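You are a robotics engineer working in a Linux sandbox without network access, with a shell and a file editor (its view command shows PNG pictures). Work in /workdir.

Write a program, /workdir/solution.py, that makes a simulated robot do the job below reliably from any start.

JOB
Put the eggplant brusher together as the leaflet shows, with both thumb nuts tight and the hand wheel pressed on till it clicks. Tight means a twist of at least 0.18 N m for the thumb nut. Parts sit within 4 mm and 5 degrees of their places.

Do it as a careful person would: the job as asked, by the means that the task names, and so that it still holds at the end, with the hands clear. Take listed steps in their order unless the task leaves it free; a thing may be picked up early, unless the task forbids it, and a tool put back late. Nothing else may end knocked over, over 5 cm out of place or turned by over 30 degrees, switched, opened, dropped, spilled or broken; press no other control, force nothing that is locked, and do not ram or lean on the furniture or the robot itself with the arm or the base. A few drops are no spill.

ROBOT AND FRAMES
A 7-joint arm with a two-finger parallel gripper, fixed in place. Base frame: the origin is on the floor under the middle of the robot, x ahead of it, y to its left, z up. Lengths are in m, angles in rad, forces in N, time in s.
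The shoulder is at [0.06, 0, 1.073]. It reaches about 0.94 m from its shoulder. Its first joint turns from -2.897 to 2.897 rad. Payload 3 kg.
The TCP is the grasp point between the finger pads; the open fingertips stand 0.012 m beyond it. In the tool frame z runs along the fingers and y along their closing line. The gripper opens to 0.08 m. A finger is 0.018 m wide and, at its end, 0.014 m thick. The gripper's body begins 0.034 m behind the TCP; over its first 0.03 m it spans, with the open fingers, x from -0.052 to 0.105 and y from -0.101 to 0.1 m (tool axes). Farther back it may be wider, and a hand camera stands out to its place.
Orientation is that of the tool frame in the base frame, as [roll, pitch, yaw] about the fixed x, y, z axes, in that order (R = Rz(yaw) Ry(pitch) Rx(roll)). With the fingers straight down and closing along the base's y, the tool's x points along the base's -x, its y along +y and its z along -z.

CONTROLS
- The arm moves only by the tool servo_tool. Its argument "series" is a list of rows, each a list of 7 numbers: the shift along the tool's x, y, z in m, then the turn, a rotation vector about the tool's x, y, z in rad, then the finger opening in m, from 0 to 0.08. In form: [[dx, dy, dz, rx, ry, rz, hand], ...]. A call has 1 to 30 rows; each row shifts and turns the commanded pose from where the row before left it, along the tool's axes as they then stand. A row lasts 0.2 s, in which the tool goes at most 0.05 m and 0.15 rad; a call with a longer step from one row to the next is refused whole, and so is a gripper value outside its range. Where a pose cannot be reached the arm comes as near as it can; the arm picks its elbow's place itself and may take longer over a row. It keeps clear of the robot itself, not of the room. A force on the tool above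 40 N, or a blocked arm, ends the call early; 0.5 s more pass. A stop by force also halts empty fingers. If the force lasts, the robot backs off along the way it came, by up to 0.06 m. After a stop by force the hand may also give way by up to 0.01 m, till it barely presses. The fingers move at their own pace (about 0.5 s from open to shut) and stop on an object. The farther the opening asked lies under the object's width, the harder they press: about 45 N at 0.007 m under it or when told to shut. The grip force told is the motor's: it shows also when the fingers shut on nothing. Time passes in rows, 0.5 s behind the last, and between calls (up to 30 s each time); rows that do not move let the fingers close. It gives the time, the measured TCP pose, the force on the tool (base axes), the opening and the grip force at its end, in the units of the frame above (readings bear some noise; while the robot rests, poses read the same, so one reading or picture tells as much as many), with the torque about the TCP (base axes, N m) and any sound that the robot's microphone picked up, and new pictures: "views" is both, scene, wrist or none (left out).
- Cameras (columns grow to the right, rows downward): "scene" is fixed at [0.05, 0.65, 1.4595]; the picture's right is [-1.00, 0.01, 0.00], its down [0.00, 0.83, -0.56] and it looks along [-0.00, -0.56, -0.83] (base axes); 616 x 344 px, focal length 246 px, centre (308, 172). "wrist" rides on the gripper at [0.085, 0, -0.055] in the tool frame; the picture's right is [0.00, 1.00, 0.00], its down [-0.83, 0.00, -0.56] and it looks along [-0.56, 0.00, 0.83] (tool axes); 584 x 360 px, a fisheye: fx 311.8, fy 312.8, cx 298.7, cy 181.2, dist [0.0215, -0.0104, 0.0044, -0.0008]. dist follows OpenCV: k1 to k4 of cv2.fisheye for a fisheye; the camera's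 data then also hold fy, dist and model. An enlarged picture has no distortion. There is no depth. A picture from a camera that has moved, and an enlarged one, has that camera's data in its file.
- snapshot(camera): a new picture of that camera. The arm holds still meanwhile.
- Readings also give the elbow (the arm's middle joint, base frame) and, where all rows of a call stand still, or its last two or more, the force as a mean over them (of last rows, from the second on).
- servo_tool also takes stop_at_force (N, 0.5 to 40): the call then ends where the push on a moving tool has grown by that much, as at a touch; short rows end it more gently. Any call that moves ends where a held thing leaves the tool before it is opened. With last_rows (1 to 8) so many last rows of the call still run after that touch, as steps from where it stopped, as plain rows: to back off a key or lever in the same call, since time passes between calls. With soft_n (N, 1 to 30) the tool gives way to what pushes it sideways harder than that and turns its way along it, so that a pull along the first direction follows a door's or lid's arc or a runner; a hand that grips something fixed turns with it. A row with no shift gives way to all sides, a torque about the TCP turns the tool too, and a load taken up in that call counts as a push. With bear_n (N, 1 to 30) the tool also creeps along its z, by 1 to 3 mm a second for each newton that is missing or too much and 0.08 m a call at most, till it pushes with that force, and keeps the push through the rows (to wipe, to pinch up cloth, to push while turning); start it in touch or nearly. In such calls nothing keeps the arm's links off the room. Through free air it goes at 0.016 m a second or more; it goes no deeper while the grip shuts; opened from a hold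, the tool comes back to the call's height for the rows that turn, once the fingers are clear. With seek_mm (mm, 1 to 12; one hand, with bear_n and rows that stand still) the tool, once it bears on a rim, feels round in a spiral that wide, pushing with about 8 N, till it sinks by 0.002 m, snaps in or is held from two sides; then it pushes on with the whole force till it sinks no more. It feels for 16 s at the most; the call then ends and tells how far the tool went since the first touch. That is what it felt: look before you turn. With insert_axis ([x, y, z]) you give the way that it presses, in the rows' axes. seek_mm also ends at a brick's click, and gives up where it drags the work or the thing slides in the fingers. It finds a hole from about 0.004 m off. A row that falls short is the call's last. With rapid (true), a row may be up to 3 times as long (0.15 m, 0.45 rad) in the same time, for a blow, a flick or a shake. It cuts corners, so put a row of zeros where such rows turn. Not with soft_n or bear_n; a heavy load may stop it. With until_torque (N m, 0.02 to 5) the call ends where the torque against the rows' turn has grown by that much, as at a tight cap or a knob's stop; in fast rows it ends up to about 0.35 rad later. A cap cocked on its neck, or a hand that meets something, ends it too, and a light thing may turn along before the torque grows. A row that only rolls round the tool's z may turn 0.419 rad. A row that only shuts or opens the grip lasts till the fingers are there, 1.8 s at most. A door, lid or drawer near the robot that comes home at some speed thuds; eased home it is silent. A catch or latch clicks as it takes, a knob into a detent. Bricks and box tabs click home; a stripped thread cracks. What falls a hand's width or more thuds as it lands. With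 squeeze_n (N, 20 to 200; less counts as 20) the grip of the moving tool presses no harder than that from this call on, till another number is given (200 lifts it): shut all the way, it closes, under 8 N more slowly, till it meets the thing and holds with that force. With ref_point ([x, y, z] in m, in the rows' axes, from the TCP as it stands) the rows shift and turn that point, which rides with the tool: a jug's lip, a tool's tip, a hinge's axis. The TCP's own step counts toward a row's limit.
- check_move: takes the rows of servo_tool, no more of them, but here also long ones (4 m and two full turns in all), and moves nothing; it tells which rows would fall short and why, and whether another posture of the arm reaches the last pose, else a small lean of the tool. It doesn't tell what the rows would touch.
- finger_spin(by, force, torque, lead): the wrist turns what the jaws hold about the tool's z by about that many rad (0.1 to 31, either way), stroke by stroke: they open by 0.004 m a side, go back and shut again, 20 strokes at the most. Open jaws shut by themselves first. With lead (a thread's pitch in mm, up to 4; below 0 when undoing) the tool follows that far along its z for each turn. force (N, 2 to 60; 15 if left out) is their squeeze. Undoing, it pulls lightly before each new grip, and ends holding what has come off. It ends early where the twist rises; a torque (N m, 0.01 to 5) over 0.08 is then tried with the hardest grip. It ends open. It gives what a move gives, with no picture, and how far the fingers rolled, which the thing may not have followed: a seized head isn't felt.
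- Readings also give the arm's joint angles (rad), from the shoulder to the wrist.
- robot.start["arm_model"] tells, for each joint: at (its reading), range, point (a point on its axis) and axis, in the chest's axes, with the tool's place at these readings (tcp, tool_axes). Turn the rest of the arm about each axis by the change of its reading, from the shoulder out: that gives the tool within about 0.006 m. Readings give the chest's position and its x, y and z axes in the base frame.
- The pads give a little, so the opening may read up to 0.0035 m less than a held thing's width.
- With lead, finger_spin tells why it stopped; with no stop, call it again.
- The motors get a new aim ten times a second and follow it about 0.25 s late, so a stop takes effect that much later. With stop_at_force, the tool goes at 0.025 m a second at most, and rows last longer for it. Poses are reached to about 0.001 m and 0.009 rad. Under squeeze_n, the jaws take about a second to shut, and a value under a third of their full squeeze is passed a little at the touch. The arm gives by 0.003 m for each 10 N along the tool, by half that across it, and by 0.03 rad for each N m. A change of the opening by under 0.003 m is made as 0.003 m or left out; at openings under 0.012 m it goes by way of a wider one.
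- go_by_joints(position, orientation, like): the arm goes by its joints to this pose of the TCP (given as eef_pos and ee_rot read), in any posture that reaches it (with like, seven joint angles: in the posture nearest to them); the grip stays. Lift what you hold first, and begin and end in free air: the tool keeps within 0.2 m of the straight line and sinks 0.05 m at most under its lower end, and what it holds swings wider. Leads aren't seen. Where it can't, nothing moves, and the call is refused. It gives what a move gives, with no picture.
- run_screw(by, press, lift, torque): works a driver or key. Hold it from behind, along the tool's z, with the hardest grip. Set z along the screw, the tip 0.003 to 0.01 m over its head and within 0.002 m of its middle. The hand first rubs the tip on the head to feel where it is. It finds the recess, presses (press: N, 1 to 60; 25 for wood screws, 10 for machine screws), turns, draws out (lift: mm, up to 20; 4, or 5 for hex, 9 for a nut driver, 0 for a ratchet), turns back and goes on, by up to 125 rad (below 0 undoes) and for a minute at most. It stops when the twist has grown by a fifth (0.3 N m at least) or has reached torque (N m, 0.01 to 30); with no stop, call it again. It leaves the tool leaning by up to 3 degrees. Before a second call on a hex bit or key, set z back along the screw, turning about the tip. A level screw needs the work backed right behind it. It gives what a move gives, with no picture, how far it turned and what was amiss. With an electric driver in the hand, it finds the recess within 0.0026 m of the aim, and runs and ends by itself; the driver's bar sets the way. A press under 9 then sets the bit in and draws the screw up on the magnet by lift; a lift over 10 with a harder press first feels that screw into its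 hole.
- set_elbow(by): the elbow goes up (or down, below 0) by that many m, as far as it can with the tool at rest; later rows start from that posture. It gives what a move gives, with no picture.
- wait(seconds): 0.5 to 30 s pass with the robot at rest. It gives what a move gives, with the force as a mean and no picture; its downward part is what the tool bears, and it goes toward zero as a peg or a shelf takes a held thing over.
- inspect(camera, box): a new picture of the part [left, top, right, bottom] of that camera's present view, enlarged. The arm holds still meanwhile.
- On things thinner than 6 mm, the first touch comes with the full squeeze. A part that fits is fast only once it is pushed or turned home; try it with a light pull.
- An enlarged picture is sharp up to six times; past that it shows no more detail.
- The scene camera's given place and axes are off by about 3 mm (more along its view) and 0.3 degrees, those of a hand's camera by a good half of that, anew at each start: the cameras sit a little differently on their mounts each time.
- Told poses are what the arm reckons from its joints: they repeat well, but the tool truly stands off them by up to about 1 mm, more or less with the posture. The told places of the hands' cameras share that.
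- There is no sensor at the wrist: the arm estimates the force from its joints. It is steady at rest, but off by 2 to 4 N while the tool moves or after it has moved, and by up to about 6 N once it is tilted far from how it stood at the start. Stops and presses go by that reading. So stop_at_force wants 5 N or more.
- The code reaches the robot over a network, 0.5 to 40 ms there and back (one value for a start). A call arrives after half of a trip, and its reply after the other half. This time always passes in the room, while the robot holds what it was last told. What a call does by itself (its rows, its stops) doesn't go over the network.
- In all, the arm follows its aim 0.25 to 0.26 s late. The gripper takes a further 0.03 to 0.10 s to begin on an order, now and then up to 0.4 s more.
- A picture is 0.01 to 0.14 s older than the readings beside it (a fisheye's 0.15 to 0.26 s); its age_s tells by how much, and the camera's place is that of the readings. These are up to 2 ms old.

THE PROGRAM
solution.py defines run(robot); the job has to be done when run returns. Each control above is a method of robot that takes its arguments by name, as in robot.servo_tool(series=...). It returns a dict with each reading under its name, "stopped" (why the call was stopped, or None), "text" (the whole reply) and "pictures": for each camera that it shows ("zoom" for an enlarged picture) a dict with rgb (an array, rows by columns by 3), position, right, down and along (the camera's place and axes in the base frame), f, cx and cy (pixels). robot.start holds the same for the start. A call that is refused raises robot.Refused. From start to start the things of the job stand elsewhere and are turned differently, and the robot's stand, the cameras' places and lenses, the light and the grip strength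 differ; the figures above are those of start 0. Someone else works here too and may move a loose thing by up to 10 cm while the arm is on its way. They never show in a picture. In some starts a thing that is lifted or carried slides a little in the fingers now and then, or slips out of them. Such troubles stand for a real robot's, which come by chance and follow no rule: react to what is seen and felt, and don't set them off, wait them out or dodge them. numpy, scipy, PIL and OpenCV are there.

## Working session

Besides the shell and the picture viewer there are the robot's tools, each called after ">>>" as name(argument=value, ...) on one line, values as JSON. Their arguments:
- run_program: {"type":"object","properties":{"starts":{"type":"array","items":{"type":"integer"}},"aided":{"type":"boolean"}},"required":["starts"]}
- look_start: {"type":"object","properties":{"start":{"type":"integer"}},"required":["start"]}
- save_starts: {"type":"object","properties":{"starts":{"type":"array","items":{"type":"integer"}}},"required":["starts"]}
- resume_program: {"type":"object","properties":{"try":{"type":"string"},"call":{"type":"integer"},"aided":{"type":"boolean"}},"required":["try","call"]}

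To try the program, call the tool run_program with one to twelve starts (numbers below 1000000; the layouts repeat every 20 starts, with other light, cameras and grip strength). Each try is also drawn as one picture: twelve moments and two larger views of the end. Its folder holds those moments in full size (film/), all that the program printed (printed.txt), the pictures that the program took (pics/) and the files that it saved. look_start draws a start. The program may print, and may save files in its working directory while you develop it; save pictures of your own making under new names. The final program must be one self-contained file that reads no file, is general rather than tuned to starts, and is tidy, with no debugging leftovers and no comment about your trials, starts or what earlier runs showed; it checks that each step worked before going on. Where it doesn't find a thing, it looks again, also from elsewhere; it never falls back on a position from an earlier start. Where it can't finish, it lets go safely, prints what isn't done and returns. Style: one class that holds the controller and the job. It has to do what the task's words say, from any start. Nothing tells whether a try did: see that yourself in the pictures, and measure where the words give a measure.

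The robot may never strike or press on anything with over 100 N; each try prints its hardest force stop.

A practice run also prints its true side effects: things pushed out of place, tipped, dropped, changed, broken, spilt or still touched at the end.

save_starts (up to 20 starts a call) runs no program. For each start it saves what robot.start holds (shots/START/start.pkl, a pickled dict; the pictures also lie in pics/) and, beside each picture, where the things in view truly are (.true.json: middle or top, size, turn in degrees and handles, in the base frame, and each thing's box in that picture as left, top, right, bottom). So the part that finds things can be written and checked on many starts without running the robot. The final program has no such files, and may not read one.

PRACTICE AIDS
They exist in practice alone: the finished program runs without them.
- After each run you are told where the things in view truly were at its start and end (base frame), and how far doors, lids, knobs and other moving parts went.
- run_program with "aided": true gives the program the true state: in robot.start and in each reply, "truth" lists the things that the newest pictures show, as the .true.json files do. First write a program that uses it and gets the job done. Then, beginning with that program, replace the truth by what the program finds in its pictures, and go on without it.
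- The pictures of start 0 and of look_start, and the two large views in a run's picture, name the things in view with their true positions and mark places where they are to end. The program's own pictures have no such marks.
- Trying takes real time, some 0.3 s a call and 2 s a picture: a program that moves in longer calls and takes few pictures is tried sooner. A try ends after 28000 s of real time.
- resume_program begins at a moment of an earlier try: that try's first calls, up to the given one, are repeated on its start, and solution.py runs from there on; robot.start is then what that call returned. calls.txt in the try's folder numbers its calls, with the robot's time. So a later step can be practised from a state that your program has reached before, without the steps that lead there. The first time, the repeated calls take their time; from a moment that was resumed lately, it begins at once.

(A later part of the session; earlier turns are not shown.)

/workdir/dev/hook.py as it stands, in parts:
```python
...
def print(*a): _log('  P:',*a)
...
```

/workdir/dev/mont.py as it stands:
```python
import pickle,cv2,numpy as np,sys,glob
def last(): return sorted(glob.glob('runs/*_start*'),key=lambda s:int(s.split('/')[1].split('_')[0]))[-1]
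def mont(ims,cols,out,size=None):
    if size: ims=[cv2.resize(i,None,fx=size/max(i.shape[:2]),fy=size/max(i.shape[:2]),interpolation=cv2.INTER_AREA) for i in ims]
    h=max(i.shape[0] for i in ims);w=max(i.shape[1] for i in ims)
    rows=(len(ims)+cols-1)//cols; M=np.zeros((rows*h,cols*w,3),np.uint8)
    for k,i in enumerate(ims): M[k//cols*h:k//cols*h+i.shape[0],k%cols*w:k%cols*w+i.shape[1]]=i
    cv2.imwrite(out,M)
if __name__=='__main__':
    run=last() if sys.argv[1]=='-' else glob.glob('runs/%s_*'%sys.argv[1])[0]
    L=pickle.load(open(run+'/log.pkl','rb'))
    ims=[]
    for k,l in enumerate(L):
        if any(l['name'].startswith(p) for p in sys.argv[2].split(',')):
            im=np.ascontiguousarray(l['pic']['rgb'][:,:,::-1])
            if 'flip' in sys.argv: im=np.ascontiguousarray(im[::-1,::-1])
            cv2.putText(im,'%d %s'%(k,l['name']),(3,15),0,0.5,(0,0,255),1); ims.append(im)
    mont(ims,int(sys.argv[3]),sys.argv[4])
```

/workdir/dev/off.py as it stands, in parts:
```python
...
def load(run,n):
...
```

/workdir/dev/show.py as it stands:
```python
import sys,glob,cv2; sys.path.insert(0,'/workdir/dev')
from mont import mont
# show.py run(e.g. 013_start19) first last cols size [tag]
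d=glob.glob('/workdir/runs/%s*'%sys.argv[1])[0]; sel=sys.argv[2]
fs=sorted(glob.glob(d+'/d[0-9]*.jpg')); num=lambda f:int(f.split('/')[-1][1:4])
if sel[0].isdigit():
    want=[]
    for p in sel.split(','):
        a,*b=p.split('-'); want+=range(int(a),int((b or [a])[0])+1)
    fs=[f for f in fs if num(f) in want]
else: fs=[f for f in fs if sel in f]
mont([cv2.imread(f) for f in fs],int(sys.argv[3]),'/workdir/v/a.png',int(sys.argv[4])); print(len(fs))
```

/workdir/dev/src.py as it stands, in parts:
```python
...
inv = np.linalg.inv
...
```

```bash
cd /workdir && python3 dev/show.py 042_start334 73,74,76,77,81,82 3 520; sed -n 480,800p dev/d_job.py
```

```text
6
                raise Setback(f"the {thing.name} has been moved")
            thing.T = T

    # ------------------------------------------------------------ choosing grips

    def room(self, poses, openings, around, ways=(np.zeros(3),)):
        """The hand's clearance at poses, backed off from them along its fingers, and shifted by other ways."""
        result = np.zeros(len(poses))
        for opening in np.unique(openings):
            some = poses[openings == opening]
            path = [shifted(some, -back * some[:, :3, 2]) for back in (0.012, 0.025)] + [shifted(some, w) for w in ways]
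            result[openings == opening] = clearance(np.concatenate(path), hand(opening), around).reshape(len(path), -1).min(0)
        return result

    def screened(self, thing, tools):
        """At which poses of the tool other things stand between the hand camera and a part."""
        around = self.obstacles(thing.T[:3, 3], thing)
        points = apply(thing.T, thing.kind.middle) + 0.012 * np.array([[1, 0, 1], [-1, 0, 1], [0, 1, 1], [0, -1, 1]])
        return np.array([behind_blocks(around, points, eye).any() for eye in (tools @ self.camera)[:, :3, 3]])

    def pick_costs(self, thing, picks, widths):
        """What it costs to take a thing with the tool at each pose, and how far to open beyond its width."""
        here = gather([(self.obstacles(thing.T[:3, 3], thing), np.eye(4)), (thing.kind.blocks, thing.T)])
        margins = np.array([0.012, 0.008, 0.005])
        costs = np.array([crowding(self.room(picks, widths + m, here), 0.0007) for m in margins])
        cost = costs.min(0)
        fine = np.flatnonzero(np.isfinite(cost))
        if len(fine):
            cost[fine] += 15 * self.screened(thing, picks[fine])
            cost[fine[~self.reaches(picks[fine], self.raised(picks[fine]))]] = np.inf
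        return cost, margins[costs.argmin(0)]

    def put_costs(self, thing, puts, widths, entry):
        """What it costs to set a thing down with the tool at each pose, and how far to open beyond its width."""
        there = self.obstacles(puts[:, :3, 3], thing)
        margins = np.array([0.008, 0.0036])
        least, reserve = (-0.0018, 0) if thing is self.held else (-0.0008, RESERVE)
        costs = np.array([crowding(self.room(puts, widths + m, there, (0 * entry, entry)), least) for m in margins])
        costs = costs / 2 + [[0], [3]]
        cost = costs.min(0)
        fine = np.flatnonzero(np.isfinite(cost))
        if len(fine):
            far = shifted(puts[fine], reserve * unit((puts[fine, :3, 3] - self.shoulder) * (1, 1, 0)))
            cost[fine[~self.reaches(far, shifted(far, entry), self.raised(far))]] = np.inf
        return cost, margins[costs.argmin(0)]

    def plan(self, thing, goals, extra, entry, slant=MOST_LEAN, tip=0):
        """The best grip and goal for a thing, which enters its goal from goal + entry; a held thing keeps its grip.

        tip: the thing is let go this many degrees off its goal, swung round the closing line, and settles by itself.
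        """
        kind = thing.kind
        if thing is self.held:
            grips, widths, cost = inv(self.hold.T)[None], np.array([self.hold.width]), np.zeros(1)
            pick_cost = np.zeros(1)
        else:
            upright = lean(thing.T @ kind.grips) < MOST_LEAN
            grips, widths = kind.grips[upright], kind.widths[upright]
            cost = kind.costs[upright] + 0.6 * lean(thing.T @ grips)
            pick_cost = np.full(len(grips), np.nan)
        margins = np.zeros(len(grips))
        tipped = grips @ pose(R=angles(y=tip))
        slants = np.degrees(np.arccos(np.clip(-goals[:, 2, :3] @ tipped[:, :3, 2].T, -1, 1)))
        slants[clearance(shifted(goals, entry), kind.blocks, self.obstacles(goals[:, :3, 3], thing)) < 0.001] = 180
        cost = cost + 0.8 * slants + extra[:, None]
        pairs = np.argwhere(slants < slant)[np.argsort(cost[slants < slant], kind="stable")]
        best = Bag(cost=np.inf)
        while len(pairs) and cost[tuple(pairs[0])] < best.cost:
            (g, i), pairs = pairs[:300].T, pairs[300:]
            new = np.unique(i[np.isnan(pick_cost[i])])
            if len(new):
                pick_cost[new], margins[new] = self.pick_costs(thing, thing.T @ grips[new], widths[new])
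                pairs = pairs[~np.isinf(pick_cost[pairs[:, 1]])]
            total = cost[g, i] + pick_cost[i]
            g, i, total = (v[total < best.cost] for v in (g, i, total))
            if len(g):
                put_cost, release = self.put_costs(thing, goals[g] @ tipped[i], widths[i], entry)
                k = np.argmin(total + put_cost)
                if total[k] + put_cost[k] < best.cost:
                    g, i = g[k], i[k]
                    best = Bag(cost=total[k] + put_cost[k], goal=goals[g] @ tipped[i] @ inv(grips[i]), index=g,
                               grip=grips[i], width=widths[i], margin=margins[i], release=release[k])
        return best if np.isfinite(best.cost) else None

    def plan_seat(self, thing, seat):
        goals = self.frame.T @ seat.poses
        return self.plan(thing, goals, 6 * (1 - goals[:, 2, 2]), self.frame.T[:3, :3] @ seat.entry,
                         seat.slant + 4 * (thing is self.held))

    def free_spots(self, thing):
        """A few places on the bench where the kit was laid out, clear of other things and within easy reach."""
        radius = thing.kind.size / 2
        x, y = np.meshgrid(*[np.arange(-0.4, 0.41, 0.02)] * 2)
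        points = self.centre + np.c_[x.ravel(), y.ravel(), 0 * x.ravel()]
        points = points[self.on_bench(points, radius + 0.02) & within(self.area, points, radius - 0.07)]
        around = gather([(t.kind.blocks, t.T) for t in self.others(thing)])
        local = np.einsum("nmi,mij->nmj", points[:, None] - around.centres, around.axes)
        gaps = norm(np.maximum(np.abs(local) - around.halves, 0), axis=2) - radius
        tall = block_corners(around)[..., 2].max(1) > self.bench + 0.05
        merit = (np.minimum(gaps.min(1), 0.03) + 0.5 * np.minimum(gaps[:, tall].min(1), 0.1)
                 - 0.4 * np.maximum(np.abs(norm((points - self.shoulder)[:, :2], axis=1) - 0.54) - 0.1, 0))
        merit[gaps.min(1) < 0.005] = -np.inf
        spots = []
        while len(spots) < 3 and np.isfinite(merit).any():
            spots.append(points[np.argmax(merit)])
            merit[norm(points - spots[-1], axis=1) < 0.05] = -np.inf
        return spots

    def serves(self, thing, T, seat, better):
        """Whether a thing that lay at a pose could be taken for its seat, or be laid down in a better way."""
        truth = thing.T, self.held
        thing.T, self.held = T, None
        found = self.plan_seat(thing, seat) or any(next(self.plan_rests(thing, way), None) for way in better)
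        thing.T, self.held = truth
        return bool(found)

    def plan_rests(self, thing, attitudes):
        """Poses on free spots, in some attitudes and facing any way, each with a move that lays a thing there."""
        kind = thing.kind
        yaws = range(0, 360, 30 if kind.axis == 0 else 15)
        choices = list(product(enumerate(self.free_spots(thing)), attitudes, yaws))
        goals = np.array([resting(kind, angles(z=yaw) @ R, spot, self.bench) for (_, spot), R, yaw in choices])
        costs = np.array([8.0 * i for (i, _), _, _ in choices])
        for tips in [[0]] + [[kind.steady, -kind.steady]] * bool(kind.steady):
            while np.isfinite(costs).any():
                plans = [self.plan(thing, goals, costs, 0.02 * UP, tip=tip) for tip in tips]
                plan = min(filter(None, plans), key=lambda plan: plan.cost, default=None)
                if not plan:
                    break
                plan.goal = shifted(plan.goal, (self.bench - apply(plan.goal, kind.corners)[:, 2].min()) * UP)
                goal = goals[plan.index]
                yield goal, plan
                costs[[norm((T - goal)[:3, 3]) < 0.02 and attitude_gap(kind, T, goal) < 20 for T in goals]] = np.inf

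    def plan_aside(self, thing, seat, tumble=True):
        """A move to a free spot from which the thing can be taken for its seat, or else as near to that as can be.

        tumble: a thing that lies the right way up may be laid down in another way.
        """
        kind = thing.kind
        now = levelled(kind, self.tool @ self.hold.T if thing is self.held else thing.T)[:3, :3]
        homes = seat.poses[:1] if kind.axis != 0 else seat.poses[::len(seat.poses) // 7 + 1]
        rests = kind.rests[:1] if favour(kind, now) and not tumble else kind.rests[:2]
        ways = [[R @ home[:3, :3] for home in homes] for R in rests] + [[now]]
        for rank, way in enumerate(ways):
            plans = []
            for goal, plan in islice(self.plan_rests(thing, way), 12):
                plan.cost += 150 * rank
                if self.serves(thing, goal, seat, ways[:rank]):
                    return plan
                plans.append(plan)
            if plans:
                return plans[len(thing.trail) % len(plans)]
        return None

    def plan_drag(self, thing, plumb):
        """Where to bear on a thing with the shut fingers, and which way to slide it into the open.

        What would topple or roll far is left alone; plumb: so is a nut on its side, and the fingers don't lean.
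        """
        kind = thing.kind
        rolls = kind.axis is not None and abs(thing.T[2, kind.axis]) < 0.5
        if np.ptp(apply(thing.T, kind.corners)[:, 2]) > 0.035 or thing.name == "pan" or rolls and plumb:
            return None
        centre = apply(thing.T, kind.middle)
        around = self.obstacles(centre, thing)
        lifted = shifted(thing.T, 0.0025 * UP)
        least = min(clearance(lifted[None], kind.blocks, around)[0], 0.0015) - 0.0007
        picks = thing.T @ kind.grips
        good = np.argsort(kind.costs + lean(picks))[:40]
        options = []
        for heading in range(0, 360, 12):
            ways = np.arange(0.005, 0.141, 0.005)[:, None] * angles(z=heading)[:, 0]
            gaps = np.minimum.accumulate(clearance(shifted(np.tile(lifted, (len(ways), 1, 1)), ways), kind.blocks, around))
            free = (gaps > least) & self.on_bench(apply(thing.T, kind.corners) + ways[:, None], 0.01).all(1)
            for way, gap in zip(ways[free][3::3], gaps[free][3::3]):
                room = self.room(shifted(picks[good], way), kind.widths[good] + 0.008, around).max()
                been = any(norm(centre + way - place) < 0.02 for place in thing.trail)
                far = max(norm((centre + way - self.shoulder)[:2]) - 0.7, 0)
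                rolled = norm(np.cross(way, thing.T[:3, kind.axis])) if rolls else 0
                if room > 0 or not plumb:
                    options.append((min(room, 0.008) + 0.5 * min(gap, 0.002) - 0.025 * norm(way) - 0.02 * been
                                    - 0.1 * far - 0.1 * rolled, way))
        over = fingertips_on(thing, [(0, 0)] if plumb else [*product((0, 12, -12, 20, -20), (0, 4, -4)),
                                                            *product([0], (12, -12, 25, -25))])
        for worth, way in sorted(options, key=lambda o: -o[0])[:20]:
            touches = shifted(over, -0.004 * unit(way))  # borne on behind its middle, it won't trip forward
            room = self.room(touches, np.zeros(len(touches)), around, [share * way for share in (0, 0.33, 0.67, 1)])
            cost = crowding(room, 0.002 * plumb) + lean(touches) - 500 * np.minimum(room, 0.015)
            fine = np.flatnonzero(np.isfinite(cost))
            if len(fine):
                fine = fine[self.reaches(touches[fine], shifted(touches[fine], way), self.raised(touches[fine]))]
            if len(fine):
                return Bag(cost=-5000 * worth, touch=touches[fine[np.argmin(cost[fine])]], way=way)
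        return None

    def spare(self, thing, seat, frames):
        """For poses of the frame: the reach and the room left over when a part is brought to its seat plumb."""
        radii = np.arange(0.5, 1, 0.002)
        ladder = np.array([pose((self.shoulder[0] + r, self.shoulder[1], self.bench + 0.09), DOWN) for r in radii])
        span = radii[self.reaches(ladder)].max() - RESERVE
        kind, home = seat.kind, max(seat.poses, key=lambda T: T[2, 2])
        around = self.obstacles(frames[:, :3, 3], thing, *self.carried(self.frame))
        before = frames @ shifted(home, seat.entry)
        best = np.full(len(frames), -np.inf)
        good = np.argsort(kind.costs + 1.4 * lean(home @ kind.grips), kind="stable")[:80]
        room = self.room(home @ kind.grips[good], kind.widths[good] + 0.0036, self.frame_blocks(), (0 * UP, seat.entry))
        for i in good[room > min(room.max() - MM, 0)][:6]:
            tools = np.concatenate([frames @ home, before]) @ kind.grips[i]
            reach = span - norm((tools[:, :3, 3] - self.shoulder)[:, :2], axis=1)
            room = clearance(tools, hand(kind.widths[i] + 0.008), around)
            best = np.maximum(best, np.minimum(reach, room).reshape(2, -1).min(0))
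        return np.minimum(best, clearance(before, kind.blocks, around))

    def plan_shift(self, thing, seat):
        """A move of the frame that leaves more to spare at a seat."""
        return self.plan_pull(lambda frames: self.spare(thing, seat, frames)).first

    def plan_retreat(self, thing, seat):
        """A move of the frame that makes room for the hand to grip a part beside it, or else to drag it."""
        def leeway(frames):
            poses = (inv(frames)[:, None] @ tools[fine]).reshape(-1, 4, 4)
            room = self.room(poses, np.tile(openings[fine], len(frames)), self.frame_blocks()).reshape(len(frames), -1)
            return np.minimum(room.max(1), self.spare(thing, seat, frames) + 0.003)

        kind, around = thing.kind, self.obstacles(thing.T[:3, 3], thing, *self.carried(self.frame))
        good = np.argsort(kind.costs + lean(thing.T @ kind.grips), kind="stable")[:60]
        over = fingertips_on(thing, [(0, 0)])
        for tools, openings in ((thing.T @ kind.grips[good], kind.widths[good] + 0.008), (over, np.zeros(len(over)))):
            fine = np.flatnonzero((self.room(tools, openings, around) > 0.002) & self.reaches(tools, self.raised(tools)))
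            fine = fine[:12]
            best = self.plan_pull(leeway) if len(fine) else None
            if best and best.leeway > 0.002:
                return best.first
        return None

    def frame_blocks(self):
        return gather([(self.frame.kind.blocks, np.eye(4))] + [(t.kind.blocks, t.home) for t in self.things if t.seat])

    def pulls(self, T):
        """The pulls at its walls that the frame has room for if it stands at a pose; it swings round as it follows."""
        frame, kind = self.frame, self.frame.kind
        grips = kind.grips[lean(T @ kind.grips) < 35]
        truth, frame.T = frame.T, T
        body, around = self.frame_blocks(), self.obstacles(T[:3, 3], *self.carried(frame))
        costs, margins = self.pick_costs(frame, T @ grips, np.full(len(grips), kind.widths[0]))
        frame.T = truth
        costs += lean(T @ grips)
        lifted = shifted(T, 0.007 * UP)
        least = min(clearance(lifted[None], body, around)[0] - 0.001, 0.005)
        ways = np.array([length * angles(z=a)[:, 0] for length in np.arange(0.01, 0.061, 0.01) for a in range(0, 360, 15)])
        for spot in np.unique(grips[np.isfinite(costs), :3, 3], axis=0):
            i = np.argmin(np.where(norm(grips[:, :3, 3] - spot, axis=1) < MM, costs, np.inf))
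            pick = T @ grips[i]
            arm = (pick - T)[:3, 3] * (1, 1, 0)
            moves = np.array([[pose(pick[:3, 3] + s * way, turn(s * np.cross(arm, way) / (arm @ arm + FRAME_DRAG ** 2)))
                               @ pose(-pick[:3, 3]) for way in ways] for s in (0.33, 0.67, 1)])
            gaps = np.minimum(clearance((moves @ lifted).reshape(-1, 4, 4), body, around),
                              clearance((moves @ pick).reshape(-1, 4, 4), hand(0.03), around)).reshape(3, -1).min(0)
            middles = (moves[-1] @ T)[:, :3, 3]
            fine = (gaps > least) & self.on_bench(middles, 0.11) & (norm(middles - self.centre, axis=1) < 0.15)
            for k in np.flatnonzero(fine & self.reaches(moves[-1] @ pick)):
                yield Bag(cost=0, grip=grips[i], width=kind.widths[0], margin=margins[i], move=moves[-1, k],
                          effort=0.0005 + 0.03 * norm(ways[k]))

    def plan_pull(self, leeway):
        """The first of the few short pulls at the frame that gain most leeway."""
        now = leeway(self.frame.T[None])[0]
        best = Bag(T=self.frame.T, first=None, effort=0.0, leeway=now, worth=now + 0.0015)
        front = [best]
        for depth in range(5):
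            if best.leeway > (0.001 if depth else 0.004):
                break
            reached = [Bag(T=pull.move @ node.T, first=node.first or pull, effort=node.effort + pull.effort)
                       for node in front for pull in self.pulls(node.T)]
            for first in range(0, len(reached), 200):
                some = reached[first:first + 200]
                for node, value in zip(some, leeway(np.array([node.T for node in some]))):
                    node.leeway, node.worth = value, min(value, 0.012) - node.effort
            front = []
            for node in sorted(reached, key=lambda node: -node.worth):
                if len(front) < 6 and all(norm((node.T - other.T)[:3] * (0.1, 0.1, 0, 1)) > 0.04 for other in front):
                    front.append(node)
            best = max([best] + front, key=lambda node: node.worth)
        return best

    def next_move(self, thing, seat):
        """The best thing to do with a loose part, as (cost, action, plan); what twice failed to move it is passed over."""
        remedies = [(self.fetch, self.plan_seat, seat), (self.shift_frame, self.plan_shift, seat),
                    (self.lay_aside, self.plan_aside, seat, False), (self.drag, self.plan_drag, True),
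                    (self.shift_frame, self.plan_retreat, seat), (self.drag, self.plan_drag, False),
                    (self.lay_aside, self.plan_aside, seat, True)]
        futile = sum(norm(apply(thing.T, thing.kind.middle) - place) < 0.005 for place in thing.trail) // 2
        moves = []
        for rank, (action, planner, *arguments) in enumerate(remedies):
            plan = planner(thing, *arguments)
            if plan:
                moves.append((1000 * rank + plan.cost, action, plan))
                if rank == 0 or len(moves) > futile:
                    return moves[-1]
        return moves[futile % len(moves)] if moves else (np.inf, None, None)

    # ------------------------------------------------------------ handling parts

    def grasp(self, thing, plan):
        """Looks once more from just above, and grips the thing."""
        self.set_opening(plan.width + plan.margin)
        self.travel(shifted(backed(thing.T @ plan.grip), 0.04 * UP))
        thing.T = self.still_there(thing)
        self.creep(backed(thing.T @ plan.grip))
        self.creep(thing.T @ plan.grip)
        self.set_opening(0)
        if not max(plan.width - 0.0045, 0.0007) < self.state["finger_gap"] < plan.width + 0.003:
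            self.set_opening(plan.width + plan.margin)
            raise Setback(f"the fingers missed the {thing.name}")

    def take_hold(self, thing, plan):
        """Grips a part and notes how it looks between the fingers, so that a slide will show."""
        self.grasp(thing, plan)
        miss = apply(inv(self.tool), (thing.T @ plan.grip)[:3, 3]) * (1, 0, 1)
        T = shifted(inv(plan.grip), miss)
```

View /workdir/v/a.png

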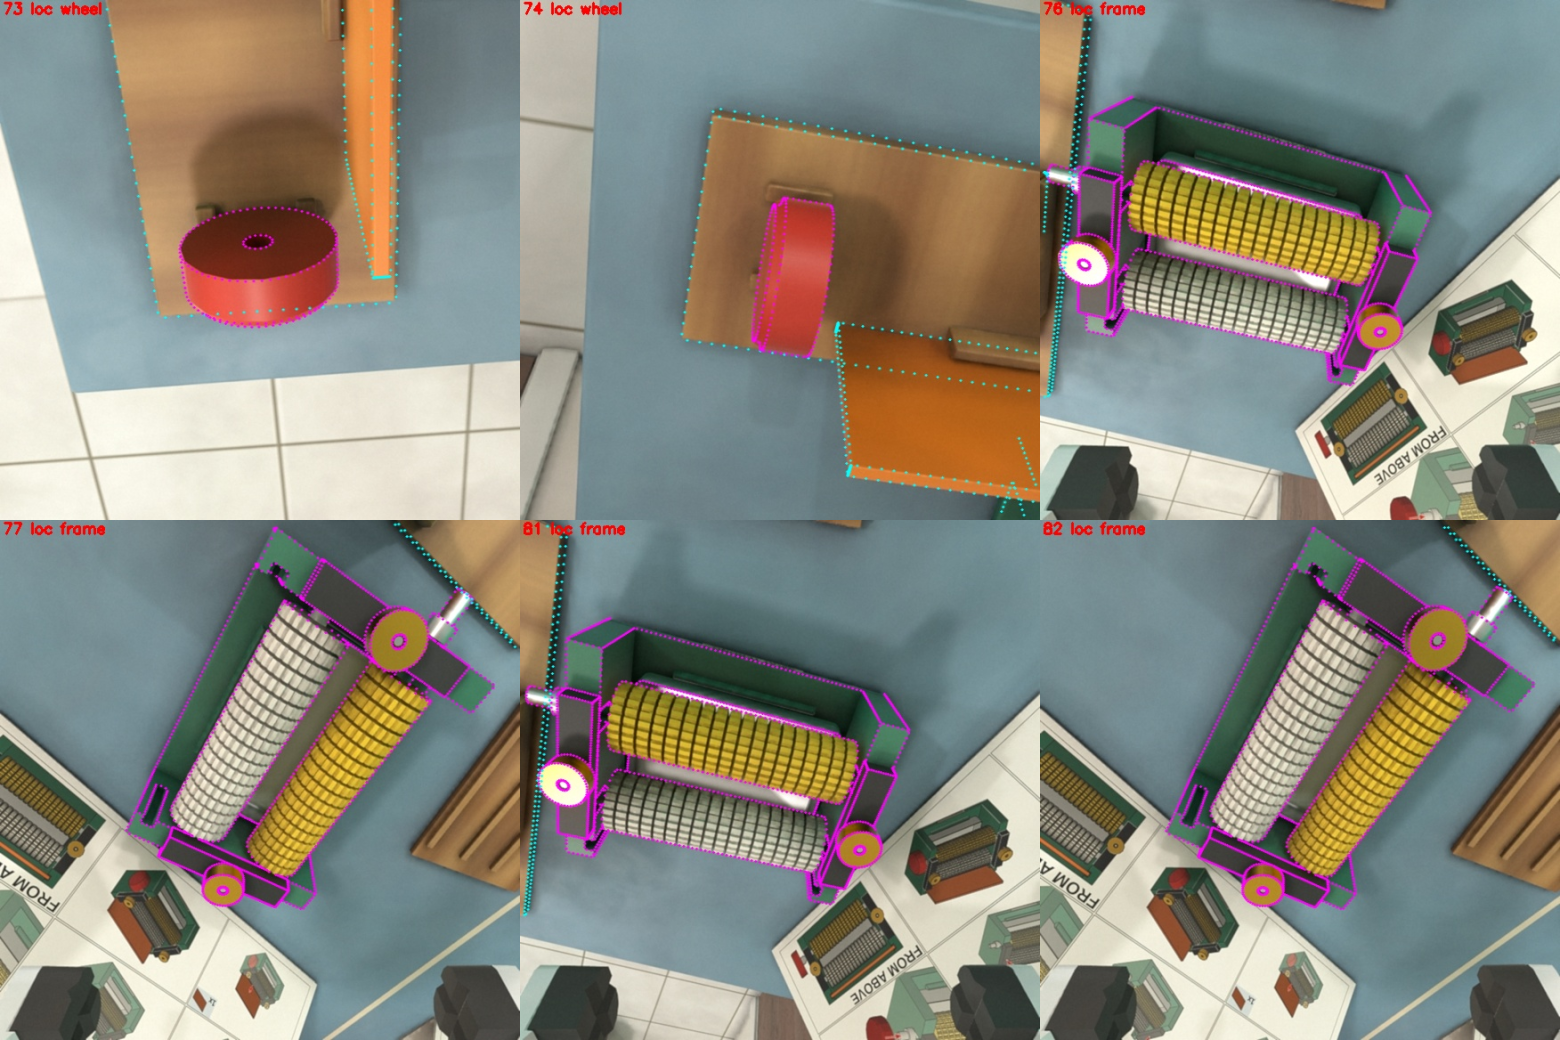

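```bash
cd /workdir && sed -n 1,30p runs/042_start334/log.txt | cut -c1-200; grep -n 'def find_leaflet' -A42 dev/c_vision.py; python3 - <<'E'
import pickle,glob,numpy as np
for f in sorted(glob.glob('runs/04[02]_*/')+glob.glob('runs/039_*/')+glob.glob('runs/036_*/')):
    st=sorted(glob.glob(f+'state_*.pkl'))
    if not st: continue
    d=pickle.load(open(st[0],'rb'))
    L=d['leaflet']
    B=d['things'][2][0]
    print(f, None if L is None else (np.round((np.linalg.inv(B)@L)[:3,3]*1000), round(float(np.degrees(np.arctan2((np.linalg.inv(B)@L)[1,0],(np.linalg.inv(B)@L)[0,0]))),1)) if B is not None else 'noboard')
E
```

```text
find_frame #0-3 0.7s 
calibrate #3-22 4.2s bench 0.7406 mount [-1.0 -2.4 0.1 | 0.0 0.1 0.1] err [ 0.4 -0.6  0.6]
survey #22-32 11.2s fra:1 gua:2 boa:8 whe:2 dri:2 sho:1 pan:0 kee:1 kee:0 nut:2 nut:1 pac:1 pac:1 d3
--- dirt pan try 0 at #32
locate #32-39 0.9s pan tilt 0.0 z -0.1 err [-0.3 -0.1  0.5] d5
plan_seat #39-39 0.5s pan cost 9 lean 0/0 at [  0. -44.  20.] margin 12.0/8.0
  still_there #42-44 0.1s [0.6 0.6 -0.2 | -0.0 -0.1 -0.0]q0.58 f0.80 seen 0.97 d6
  check_hold #47-49 0.4s REF gap 2.5 [-1.1 0.4 1.2 | -0.2 0.2 0.3] q0.94 d7
pick #39-50 0.6s 
  sight_frame #54-54 0.1s [-0.0 -0.8 0.0 | 0.0 -0.0 -0.0]q0.78 f0.54 seen 0.52 d8
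  check_hold #54-56 0.5s firm gap 2.5 [0.1 -0.1 0.0 | 0.1 -0.4 -0.3] q0.91 d9
  check_hold #58-60 0.5s firm gap 2.5 [-0.2 0.5 0.8 | 0.6 0.0 -0.5] q0.92 d10
insert #61-62 0.0s short -0.8 force [1.0, -3.7, 6.4]
  sight_frame #72-72 0.1s [0.1 0.1 -0.1 | 0.0 -0.0 -0.0]q0.72 f0.75 seen 1.22 d11
confirm #65-72 0.6s dirt pan [0.0 0.1 -0.7 | -0.3 0.4 -0.6] q0.92 f0.81 seen 1.89 d13
  P: The dirt pan is in place.
--- drive brush try 0 at #72
locate #72-79 0.9s drive brush tilt 0.0 z 27.8 err [ 0.3 -0.8 -0.6] d15
plan_seat #79-79 0.6s drive brush cost 2 lean 0/0 at [0. 0. 3.] margin 8.0/8.0
  still_there #82-84 0.1s [0.2 -0.2 0.1 | 0.0 -0.0 -0.0]q0.90 f0.88 seen 0.99 d16
  check_hold #87-89 0.2s REF gap 41.2 [-0.2 -0.4 1.8 | 0.0 0.1 0.3] q0.87 d17
pick #79-90 0.4s 
  sight_frame #93-93 0.1s [-0.4 0.1 0.0 | 0.0 0.0 0.1]q0.69 f0.49 seen 0.44 d18
  check_hold #93-95 0.3s firm gap 41.2 [0.1 -0.1 -0.1 | -0.0 0.0 0.1] q0.84 d19
  check_hold #97-99 0.3s firm gap 41.2 [0.1 -0.1 -0.1 | 0.0 -0.1 0.1] q0.88 d20
insert #100-101 0.0s short 0.2 force [0.3, -0.5, 6.0]
  sight_frame #111-111 0.1s [0.0 0.7 0.0 | 0.0 -0.0 0.0]q0.80 f0.74 seen 1.49 d21
confirm #104-111 0.7s drive brush [-0.8 -0.5 0.2 | 0.0 0.3 0.0] q0.89 f0.88 seen 1.97 d23
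  P: The drive brush is in place.
--- short brush try 0 at #111
434:def find_leaflet(views, centre, back):
435-    """The pose of the leaflet's lower edge: a white strip with bench before it, behind the centre."""
436-    best = 0, None
437-    for skew in np.arange(-12, 12.1, 1.5):
438-        R = angles(z=skew) @ np.c_[np.cross(back, UP), back, UP]
439-        x, y = np.meshgrid(np.arange(-0.5, 0.5, 0.005), np.arange(0.05, 0.4, 0.002))
440-        points = centre + np.dstack([x, y, 0 * x]) @ R.T
441-        edge = has_colour(views, "bench", points)[:-3] & has_colour(views, "white", points)[3:]
442-        _, value, _, (i, j) = cv2.minMaxLoc(cv2.blur(np.float32(edge), (85, 3), borderType=cv2.BORDER_CONSTANT))
443-        if value > best[0]:
444-            best = value, pose(points[j + 2, i], R)
445-    return best[1] if best[0] > 0.25 else None
446-
runs/036_start275/ (array([-38., 361.,   0.]), 0.0)
runs/036_start277/ (array([-77., 297.,   0.]), 1.5)
runs/036_start280/ (array([-57., 323.,   0.]), 12.0)
runs/036_start281/ (array([-86., 315.,  -0.]), -7.5)
runs/036_start282/ (array([-154.,  346.,    0.]), 7.5)
runs/036_start283/ (array([-105.,  318.,    0.]), 0.0)
runs/036_start284/ (array([-156.,  348.,    0.]), 4.5)
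runs/036_start285/ (array([-166.,  332.,    0.]), -10.5)
runs/036_start286/ (array([-82., 344.,   0.]), 3.0)
runs/036_start287/ (array([-159.,  293.,    0.]), -1.5)
runs/036_start288/ (array([-30., 324.,   0.]), 6.0)
runs/036_start289/ (array([-148.,  327.,    0.]), 3.0)
runs/039_start283/ (array([-105.,  317.,    0.]), -0.0)
runs/039_start290/ (array([-122.,  352.,    0.]), -10.5)
runs/039_start291/ (array([-118.,  348.,    0.]), -6.0)
runs/039_start292/ (array([-115.,  362.,    0.]), 6.0)
runs/039_start294/ (array([-375.,  368.,    0.]), 1.5)
runs/039_start295/ (array([-38., 361.,   0.]), 0.0)
runs/039_start297/ (array([-77., 297.,   0.]), 1.5)
runs/039_start298/ (array([-168.,  315.,    0.]), -1.5)
runs/039_start299/ (array([-46., 359.,   0.]), 12.0)
runs/039_start301/ (array([-92., 319.,   0.]), -9.0)
runs/039_start304/ (array([-156.,  348.,    0.]), 4.5)
runs/039_start305/ (array([-165.,  333.,    0.]), -10.5)
runs/040_start295/ (array([-41., 361.,   0.]), 0.0)
runs/042_start300/ (array([-70., 320.,   0.]), 12.0)
runs/042_start302/ (array([-154.,  345.,    0.]), 7.5)
runs/042_start303/ (array([-104.,  318.,    0.]), 0.0)
runs/042_start306/ (array([-82., 345.,   0.]), 3.0)
runs/042_start307/ (array([-159.,  293.,    0.]), -1.5)
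runs/042_start308/ (array([-30., 324.,   0.]), 6.0)
runs/042_start309/ (array([-148.,  327.,    0.]), 3.0)
runs/042_start313/ (array([-130.,  314.,    0.]), 3.0)
runs/042_start316/ (array([-191.,  313.,    0.]), 0.0)
runs/042_start325/ (array([-165.,  335.,    0.]), -10.5)
runs/042_start334/ (array([-376.,  368.,    0.]), 1.5)
runs/042_start335/ (array([-38., 361.,   0.]), -0.0)
```

```bash
cd /workdir && sed -n 800,1200p dev/d_job.py
```

```text
        T = shifted(inv(plan.grip), miss)
        self.held = thing
        self.hold = Bag(T=T, seen=T, origin=thing.T, gap=self.state["finger_gap"], width=plan.width, tries=0)
        if self.screened(thing, self.tool[None])[0]:
            return
        if self.check_hold(-0.05) < 0.3:
            self.let_go(plan.margin)
            raise Setback(f"the {thing.name} is not between the fingers as it should be")
        if norm(apply(self.hold.T, thing.kind.middle) - apply(T, thing.kind.middle)) < 0.004:
            self.hold.T = T

    def pick(self, thing, plan):
        self.take_hold(thing, plan)
        if not self.glide(shifted(self.aim, 0.03 * UP), step=0.005, stop_at_force=15):
            self.let_go(plan.margin)
            raise Setback(f"the {thing.name} does not come free")

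    def still_there(self, thing):
        view = self.picture(apply(thing.T, thing.kind.middle), thing.kind.size / 2 + 0.02)
        fit = self.remeasure(thing, [view], (1, 1, 0.3, 0.2, 0.2, 0.7))
        if fit.denied or norm(fit.T[:3, 3] - thing.T[:3, 3]) > 0.003:
            raise Setback(f"the {thing.name} has been moved")
        return fit.T

    def check_hold(self, doubt=0.05):
        """Sees how the held thing has moved in the fingers; gives the share of its edges that bear that out."""
        kind, hold = self.held.kind, self.hold
        view = self.picture(apply(self.tool @ hold.T, kind.middle), kind.size / 2 + 0.015)
        around = [(t.kind.blocks, t.T) for t in self.others()]
        T, share = follow_hold(view, kind, self.tool @ hold.seen, self.tool, around, doubt)
        hold.T, hold.seen = inv(self.tool) @ T @ inv(hold.seen) @ hold.T, inv(self.tool) @ T
        return share

    def sight_frame(self, views):
        """Measures the frame anew, and searches round its place if it fits poorly there; tells whether it was seen."""
        if self.held:
            for view in views:
                load = view.told @ inv(self.camera) @ self.hold.T
                view.near = gather([(view.near, np.eye(4)), (self.held.kind.blocks, load)])
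        fit = self.remeasure(self.frame, views, STANDING)
        if fit.quality < 0.6:
            find = detect(views, self.frame.kind, self.beside(self.frame), self.bench, LEVEL, guess=self.frame.T,
                          like=self.station)
            if find and find.quality > fit.quality + 0.15:
                self.frame.T = pose(find.T[:3, 3] * (1, 1, 0) + self.bench * UP, levelled(self.frame.kind, find.T)[:3, :3])
                fit = self.remeasure(self.frame, views, STANDING)
        if fit.quality > 0.35:
            self.frame.T = fit.T
        return fit.quality > 0.35

    def let_go(self, margin):
        self.held.T, self.held = self.tool @ self.hold.T, None
        self.set_opening(self.hold.width + margin)
        self.move(backed(self.aim), step=0.005)
        self.rise()

    def set_down(self, plan):
        """Lowers the held thing onto the bench till it touches; after a setback from higher up."""
        self.carry(shifted(plan.goal, 0.025 * min(self.tries, 2) * UP) @ inv(self.hold.T))
        self.check_hold()
        put = plan.goal @ inv(self.hold.T)
        if self.glide(shifted(put, 0.008 * UP), step=0.005, stop_at_force=9):
            self.glide(shifted(put, -0.003 * UP), step=0.002, stop_at_force=6)
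        self.let_go(plan.release)

    def fetch(self, thing, plan):
        """Takes up a part for its seat; one that is already part of the way in is only gripped."""
        if any(self.started(thing.T, seat) for seat in SEATS if seat.kind is thing.kind):
            self.take_hold(thing, plan)
        else:
            self.pick(thing, plan)

    def lay_aside(self, thing, plan):
        thing.trail.append(apply(thing.T, thing.kind.middle))
        self.pick(thing, plan)
        self.set_down(plan)

    def drag(self, thing, plan):
        thing.trail.append(apply(thing.T, thing.kind.middle))
        self.set_opening(0)
        self.travel(shifted(plan.touch, 0.06 * UP))
        self.still_there(thing)
        self.creep(shifted(plan.touch, 0.006 * UP))
        if not self.glide(shifted(plan.touch, -0.006 * UP), step=0.001, stop_at_force=5):
            self.glide(shifted(self.aim, -0.002 * UP))
            self.glide(shifted(self.aim, plan.way), step=0.005, stop_at_force=15)
        thing.T = shifted(thing.T, (self.tool - plan.touch)[:3, 3] * (1, 1, 0))
        self.move(backed(self.aim), step=0.005)
        self.rise()

    def shift_frame(self, _, plan):
        """Draws the frame over the bench by a wall; the arm gives under the pull, so it aims a little beyond."""
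        self.grasp(self.frame, plan)
        start, goal = self.aim, plan.move @ self.aim
        self.glide(blend(start, goal, 1 + 0.004 / norm((goal - start)[:3, 3])), step=0.003)
        self.glide(self.tool)
        self.frame.T = self.station = plan.move @ self.frame.T
        self.set_opening(plan.width + plan.margin)
        self.move(backed(self.aim), step=0.005)
        self.locate(self.frame)

    def tool_at(self, seat, home, out):
        """The tool's pose with the held thing so far out of its seat."""
        return self.frame.T @ shifted(home, -out * seat.way) @ inv(self.hold.T)

    def shortfall(self, seat, home):
        return (home[:3, 3] - (inv(self.frame.T) @ self.tool @ self.hold.T)[:3, 3]) @ seat.way

    def present(self, seat, home):
        """Brings the held thing just before its seat, in line with it."""
        out = seat.depth + 0.008
        self.carry(self.tool_at(seat, home, out))
        before = self.frame.T
        if not self.sight_frame([self.picture(apply(before, home[:3, 3] * (0.7, 0.5, 0) + 0.06 * UP), 0.12)]):
            if not self.sight_frame(self.look(apply(before, self.frame.kind.corners), 0.24, 0.42, 61, 2,
                                              but=self.carried(self.frame))):
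                self.frame.T = None
                raise Setback("the frame is not where it was")
            self.carry(self.tool_at(seat, home, out))
        if norm((self.frame.T - before)[:3, 3]) > 0.008:
            raise Setback("the frame has been moved")
        self.check_hold()
        self.creep(pose(self.tool_at(seat, home, out)[:3, 3] * (1, 1, 0) + self.aim[2, 3] * UP,
                        self.tool_at(seat, home, out)[:3, :3]))
        self.creep(self.tool_at(seat, home, out))
        self.check_hold()
        self.creep(self.tool_at(seat, home, out - 0.004))

    def slot_in(self, seat, home):
        """Slides the held guard down its two slots; caught at one end, it swings in the fingers and is tried again."""
        seen = inv(self.hold.T) @ self.hold.seen
        for x, y in ((0, 0), (1.6, 0), (-1.6, 0), (0, 1.5), (0, -1.5), (3.2, 0), (-3.2, 0)):
            line = home @ drawn(x - np.clip(seen[0, 3] / MM, -1, 1), y, 0)
            for out in (seat.depth + 0.003, seat.depth - 0.009, -0.003):
                before = self.hold.T
                self.glide(self.tool_at(seat, line, out), step=0.002, stop_at_force=6)
                if out < seat.depth:
                    self.check_hold()
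                    if (self.shortfall(seat, home) > max(out, 0) + seat.slack
                            or attitude_gap(seat.kind, before, self.hold.T) > 2.5):
                        break
            else:
                return
            self.draw_back(seat, home)
            if not self.held:
                break
        raise Setback(f"the {seat.name} does not go into its slots")

    def insert(self, seat, home):
        """Feeds the held thing in; where it catches it feels for the way, and failing that draws back."""
        self.glide(self.tool_at(seat, home, -0.003), step=0.002, stop_at_force=7)
        if self.shortfall(seat, home) > seat.slack:
            axis = self.aim[:3, :3].T @ self.frame.T[:3, :3] @ seat.way
            self.call("servo_tool", series=[[0, 0, 0, 0, 0, 0, 0]] * 3, bear_n=9, seek_mm=3, insert_axis=axis.tolist())
            self.aim = self.tool
            self.glide(shifted(self.aim, self.aim[:3, :3] @ axis * (self.shortfall(seat, home) + 0.003)),
                       step=0.002, stop_at_force=7)
        if self.shortfall(seat, home) > seat.slack:
            self.draw_back(seat, home)
            raise Setback(f"the {seat.name} does not go in")

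    def draw_back(self, seat, home):
        out = seat.depth + 0.008 - self.shortfall(seat, home)
        if not self.glide(shifted(self.aim, self.frame.T[:3, :3] @ seat.way * -out), step=0.003, stop_at_force=12):
            self.let_go(0.006)

    def tighten(self, seat):
        """Spins the held nut down its stud till it is tight."""
        nut, self.held = self.held, None
        nut.T = self.tool @ self.hold.T
        for _ in range(7):
            tight = "rose to the torque" in str(self.call("finger_spin", by=31, lead=PITCH, torque=TWIST))
            self.aim, self.opening = self.tool, self.state["finger_gap"]
            if self.arm["range"][6][1] - self.state["joint angles"][6] < 0.15:
                self.glide(self.aim @ pose(R=angles(z=-90)))
            if tight:
                break
        self.move(backed(self.aim), step=0.005)
        if not tight:
            raise Setback(f"the {seat.name} does not come tight")

    def press_on(self, seat, home):
        """Pushes the held wheel along its shaft, bit by bit, till it clicks."""
        way = self.frame.T[:3, :3] @ seat.way
        for _ in range(30):
            if self.clicked or self.shortfall(seat, home) < -0.006 or -way @ self.state["force"] > 35:
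                break
            self.glide(shifted(self.aim, 0.001 * way))
        if not self.clicked:
            self.draw_back(seat, home)
            raise Setback(f"the {seat.name} does not click")
        self.glide(pose(self.tool[:3, 3], self.aim[:3, :3]))

    def confirm(self, thing, seat, home):
        """Looks at a part that has been put in; if it sits in its place, it belongs to the frame from now on."""
        kind = thing.kind
        thing.T = self.frame.T @ home
        views = self.look_at(thing, least=0.1)
        self.sight_frame(views)
        thing.T = goal = self.frame.T @ home
        fit = self.remeasure(thing, views, (3, 3, 3, 3, 3, 3))
        thing.T, thing.dropped = fit.T, True
        if fit.score < FOUND - 0.1 or norm(apply(fit.T, kind.middle) - apply(goal, kind.middle)) > 0.003 \
                or attitude_gap(kind, fit.T, goal) > 4:
            raise Setback(f"the {seat.name} does not sit in its place")
        thing.seat, thing.home = seat, inv(self.frame.T) @ fit.T
        self.frame.kind = joined(self.frame.kind, kind, thing.home)

    # ------------------------------------------------------------ the job

    def set_up(self):
        if self.station is None:
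            wide = self.find_frame()
            self.calibrate()
            self.station, self.centre = self.frame.T, self.frame.T[:3, 3]
            self.chart(wide)
        kit = [t for t in self.things if t.name != "packet"]
        self.survey(kit)
        self.area = hull(np.vstack([apply(t.T, t.kind.corners) for t in kit]))

    def take(self, seat):
        """Grips a part for a seat; one that can't be taken so as to go in is first moved into the open."""
        loose = [t for t in self.things if t.kind is seat.kind and not t.seat]
        if self.frame.T is None or any(t.T is None for t in loose):
            self.survey(loose)
        for _ in range(10):
            thing = min(loose, key=lambda t: self.urgency(t, seat)) if len(loose) > 1 else loose[0]
            self.locate(thing)
            _, action, plan = self.next_move(thing, seat)
            if not plan:
                break
            action(thing, plan)
            if self.held:
                return
        raise Setback(f"the {thing.name} can't be brought to lie so that it can be taken")

    def urgency(self, thing, seat):
        """Of two like parts the one that is in the way comes first, else the one that is easier to take."""
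        if thing.T is None:
            return np.inf
        return self.next_move(thing, seat)[0] - 9000 * self.started(thing.T, seat) - 500 * thing.dropped

    def started(self, T, seat):
        """Whether a part at a pose is already in line with its seat and part of the way in."""
        local = inv(self.frame.T) @ T
        short = seat.poses[0][:3, 3] - local[:3, 3]
        return (norm(np.cross(short, seat.way)) < 0.002 and short @ seat.way < seat.depth - 0.003
                and min(attitude_gap(seat.kind, local, home) for home in seat.poses) < 4)

    def fit_part(self, seat):
        if self.held and (self.frame.T is None or self.hold.tries > 1 or not self.plan_seat(self.held, seat)):
            self.put_away(seat)
        if not self.held:
            self.take(seat)
        thing, plan = self.held, self.plan_seat(self.held, seat)
        if not plan:
            raise Setback(f"the {thing.name} does not sit well in the fingers")
        home = seat.poses[plan.index]
        self.hold.tries += 1
        self.clicked = False
        if not self.started(self.tool @ self.hold.T, seat):
            self.present(seat, home)
        if thing is self.guard:
            self.slot_in(seat, home)
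        else:
            self.insert(seat, home)
        if thing.name == "wheel":
            self.press_on(seat, home)
        if thing.name == "nut":
            self.tighten(seat)
        else:
            self.let_go(plan.release)
        self.confirm(thing, seat, home)

    def put_away(self, seat):
        """Frees the hand by putting back what it holds, or by laying it on the bench."""
        plan = self.plan(self.held, self.hold.origin[None], np.zeros(1), 0.02 * UP) or self.plan_aside(self.held, seat)
        if not plan:
            raise Setback(f"there is no room to lay the {self.held.name} down")
        self.set_down(plan)

    def recover(self):
        """Gets the hand back into free air."""
        self.aim = self.tool
        if self.held:
            self.glide(shifted(self.aim, 0.02 * UP), step=0.005, stop_at_force=15)
            self.check_hold()
        else:
            if self.raised(self.aim)[2, 3] > self.aim[2, 3] + 0.05:
                self.glide(backed(self.aim), step=0.005)
            self.rise()

    def persist(self, step, *arguments):
        """Tries a step again and again; tells whether it worked."""
        for self.tries in range(TRIES):
            try:
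                if self.tries:
                    self.recover()
                step(*arguments)
                return True
            except (Setback, self.robot.Refused) as setback:
                print(setback)
        return False

    def clear_away(self):
        """Lays down what may still be held, in the end just where it is, and lifts the hand clear."""
        if self.held and self.tries < TRIES - 2:
            self.put_away(next(seat for seat in SEATS if seat.kind is self.held.kind))
        elif self.held:
            self.glide(shifted(self.aim, (self.bench - self.aim[2, 3]) * UP), step=0.005, stop_at_force=6)
            self.let_go(0.008)
        self.aim = self.tool
        self.rise()

    def assemble(self):
        remaining = list(SEATS)
        if self.persist(self.set_up):
            while remaining and self.persist(self.fit_part, remaining[0]):
                print(f"The {remaining.pop(0).name} is in place.")
        self.persist(self.clear_away)
        print("Not done: " + ", ".join(seat.name for seat in remaining) if remaining else "The brusher is assembled.")


def backed(T):
    """A tool pose drawn back along the fingers."""
    return shifted(T, -0.025 * T[:3, 2])


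def fingertips_on(thing, leans):
    """Tool poses all round with the shut fingertips on top of a thing, leaning by pairs of angles."""
    top = np.r_[apply(thing.T, thing.kind.middle)[:2], apply(thing.T, thing.kind.corners)[:, 2].max()]
    poses = np.array([pose(top, angles(z=heading) @ angles(x=x, y=y) @ DOWN) @ drawn(8 * np.sign(y), 13 * np.sign(x), -13)
                      for x, y in leans for heading in range(0, 360, 10)])
    for _ in range(4):
        gaps = clearance(poses, blocks(fingers(0)), gather([(thing.kind.blocks, thing.T)]))
        poses = shifted(poses, np.minimum(MM - gaps, 0)[:, None] * UP)
    return poses


def levelled(kind, T):
    """The pose turned about the thing's middle into the nearest of the ways in which it lies flat."""
    if kind.axis is None:
        up = max(np.r_[T[:3, :3].T, -T[:3, :3].T], key=lambda v: v[2])
    else:
        axis = T[:3, kind.axis]
        up = axis * np.sign(axis[2]) if abs(axis[2]) > 0.7 else unit(UP - axis * axis[2])
    R = turn(unit(np.cross(up, UP)) * np.arccos(min(up[2], 1))) @ T[:3, :3]
    return pose(apply(T, kind.middle) - R @ kind.middle, R)


def crowding(room, least):
    """The cost of passing things this closely."""
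    return np.where(room > least, np.maximum(0.004 - room, 0) * 8000, np.inf)


def run(robot):
    Assembler(robot).assemble()
```

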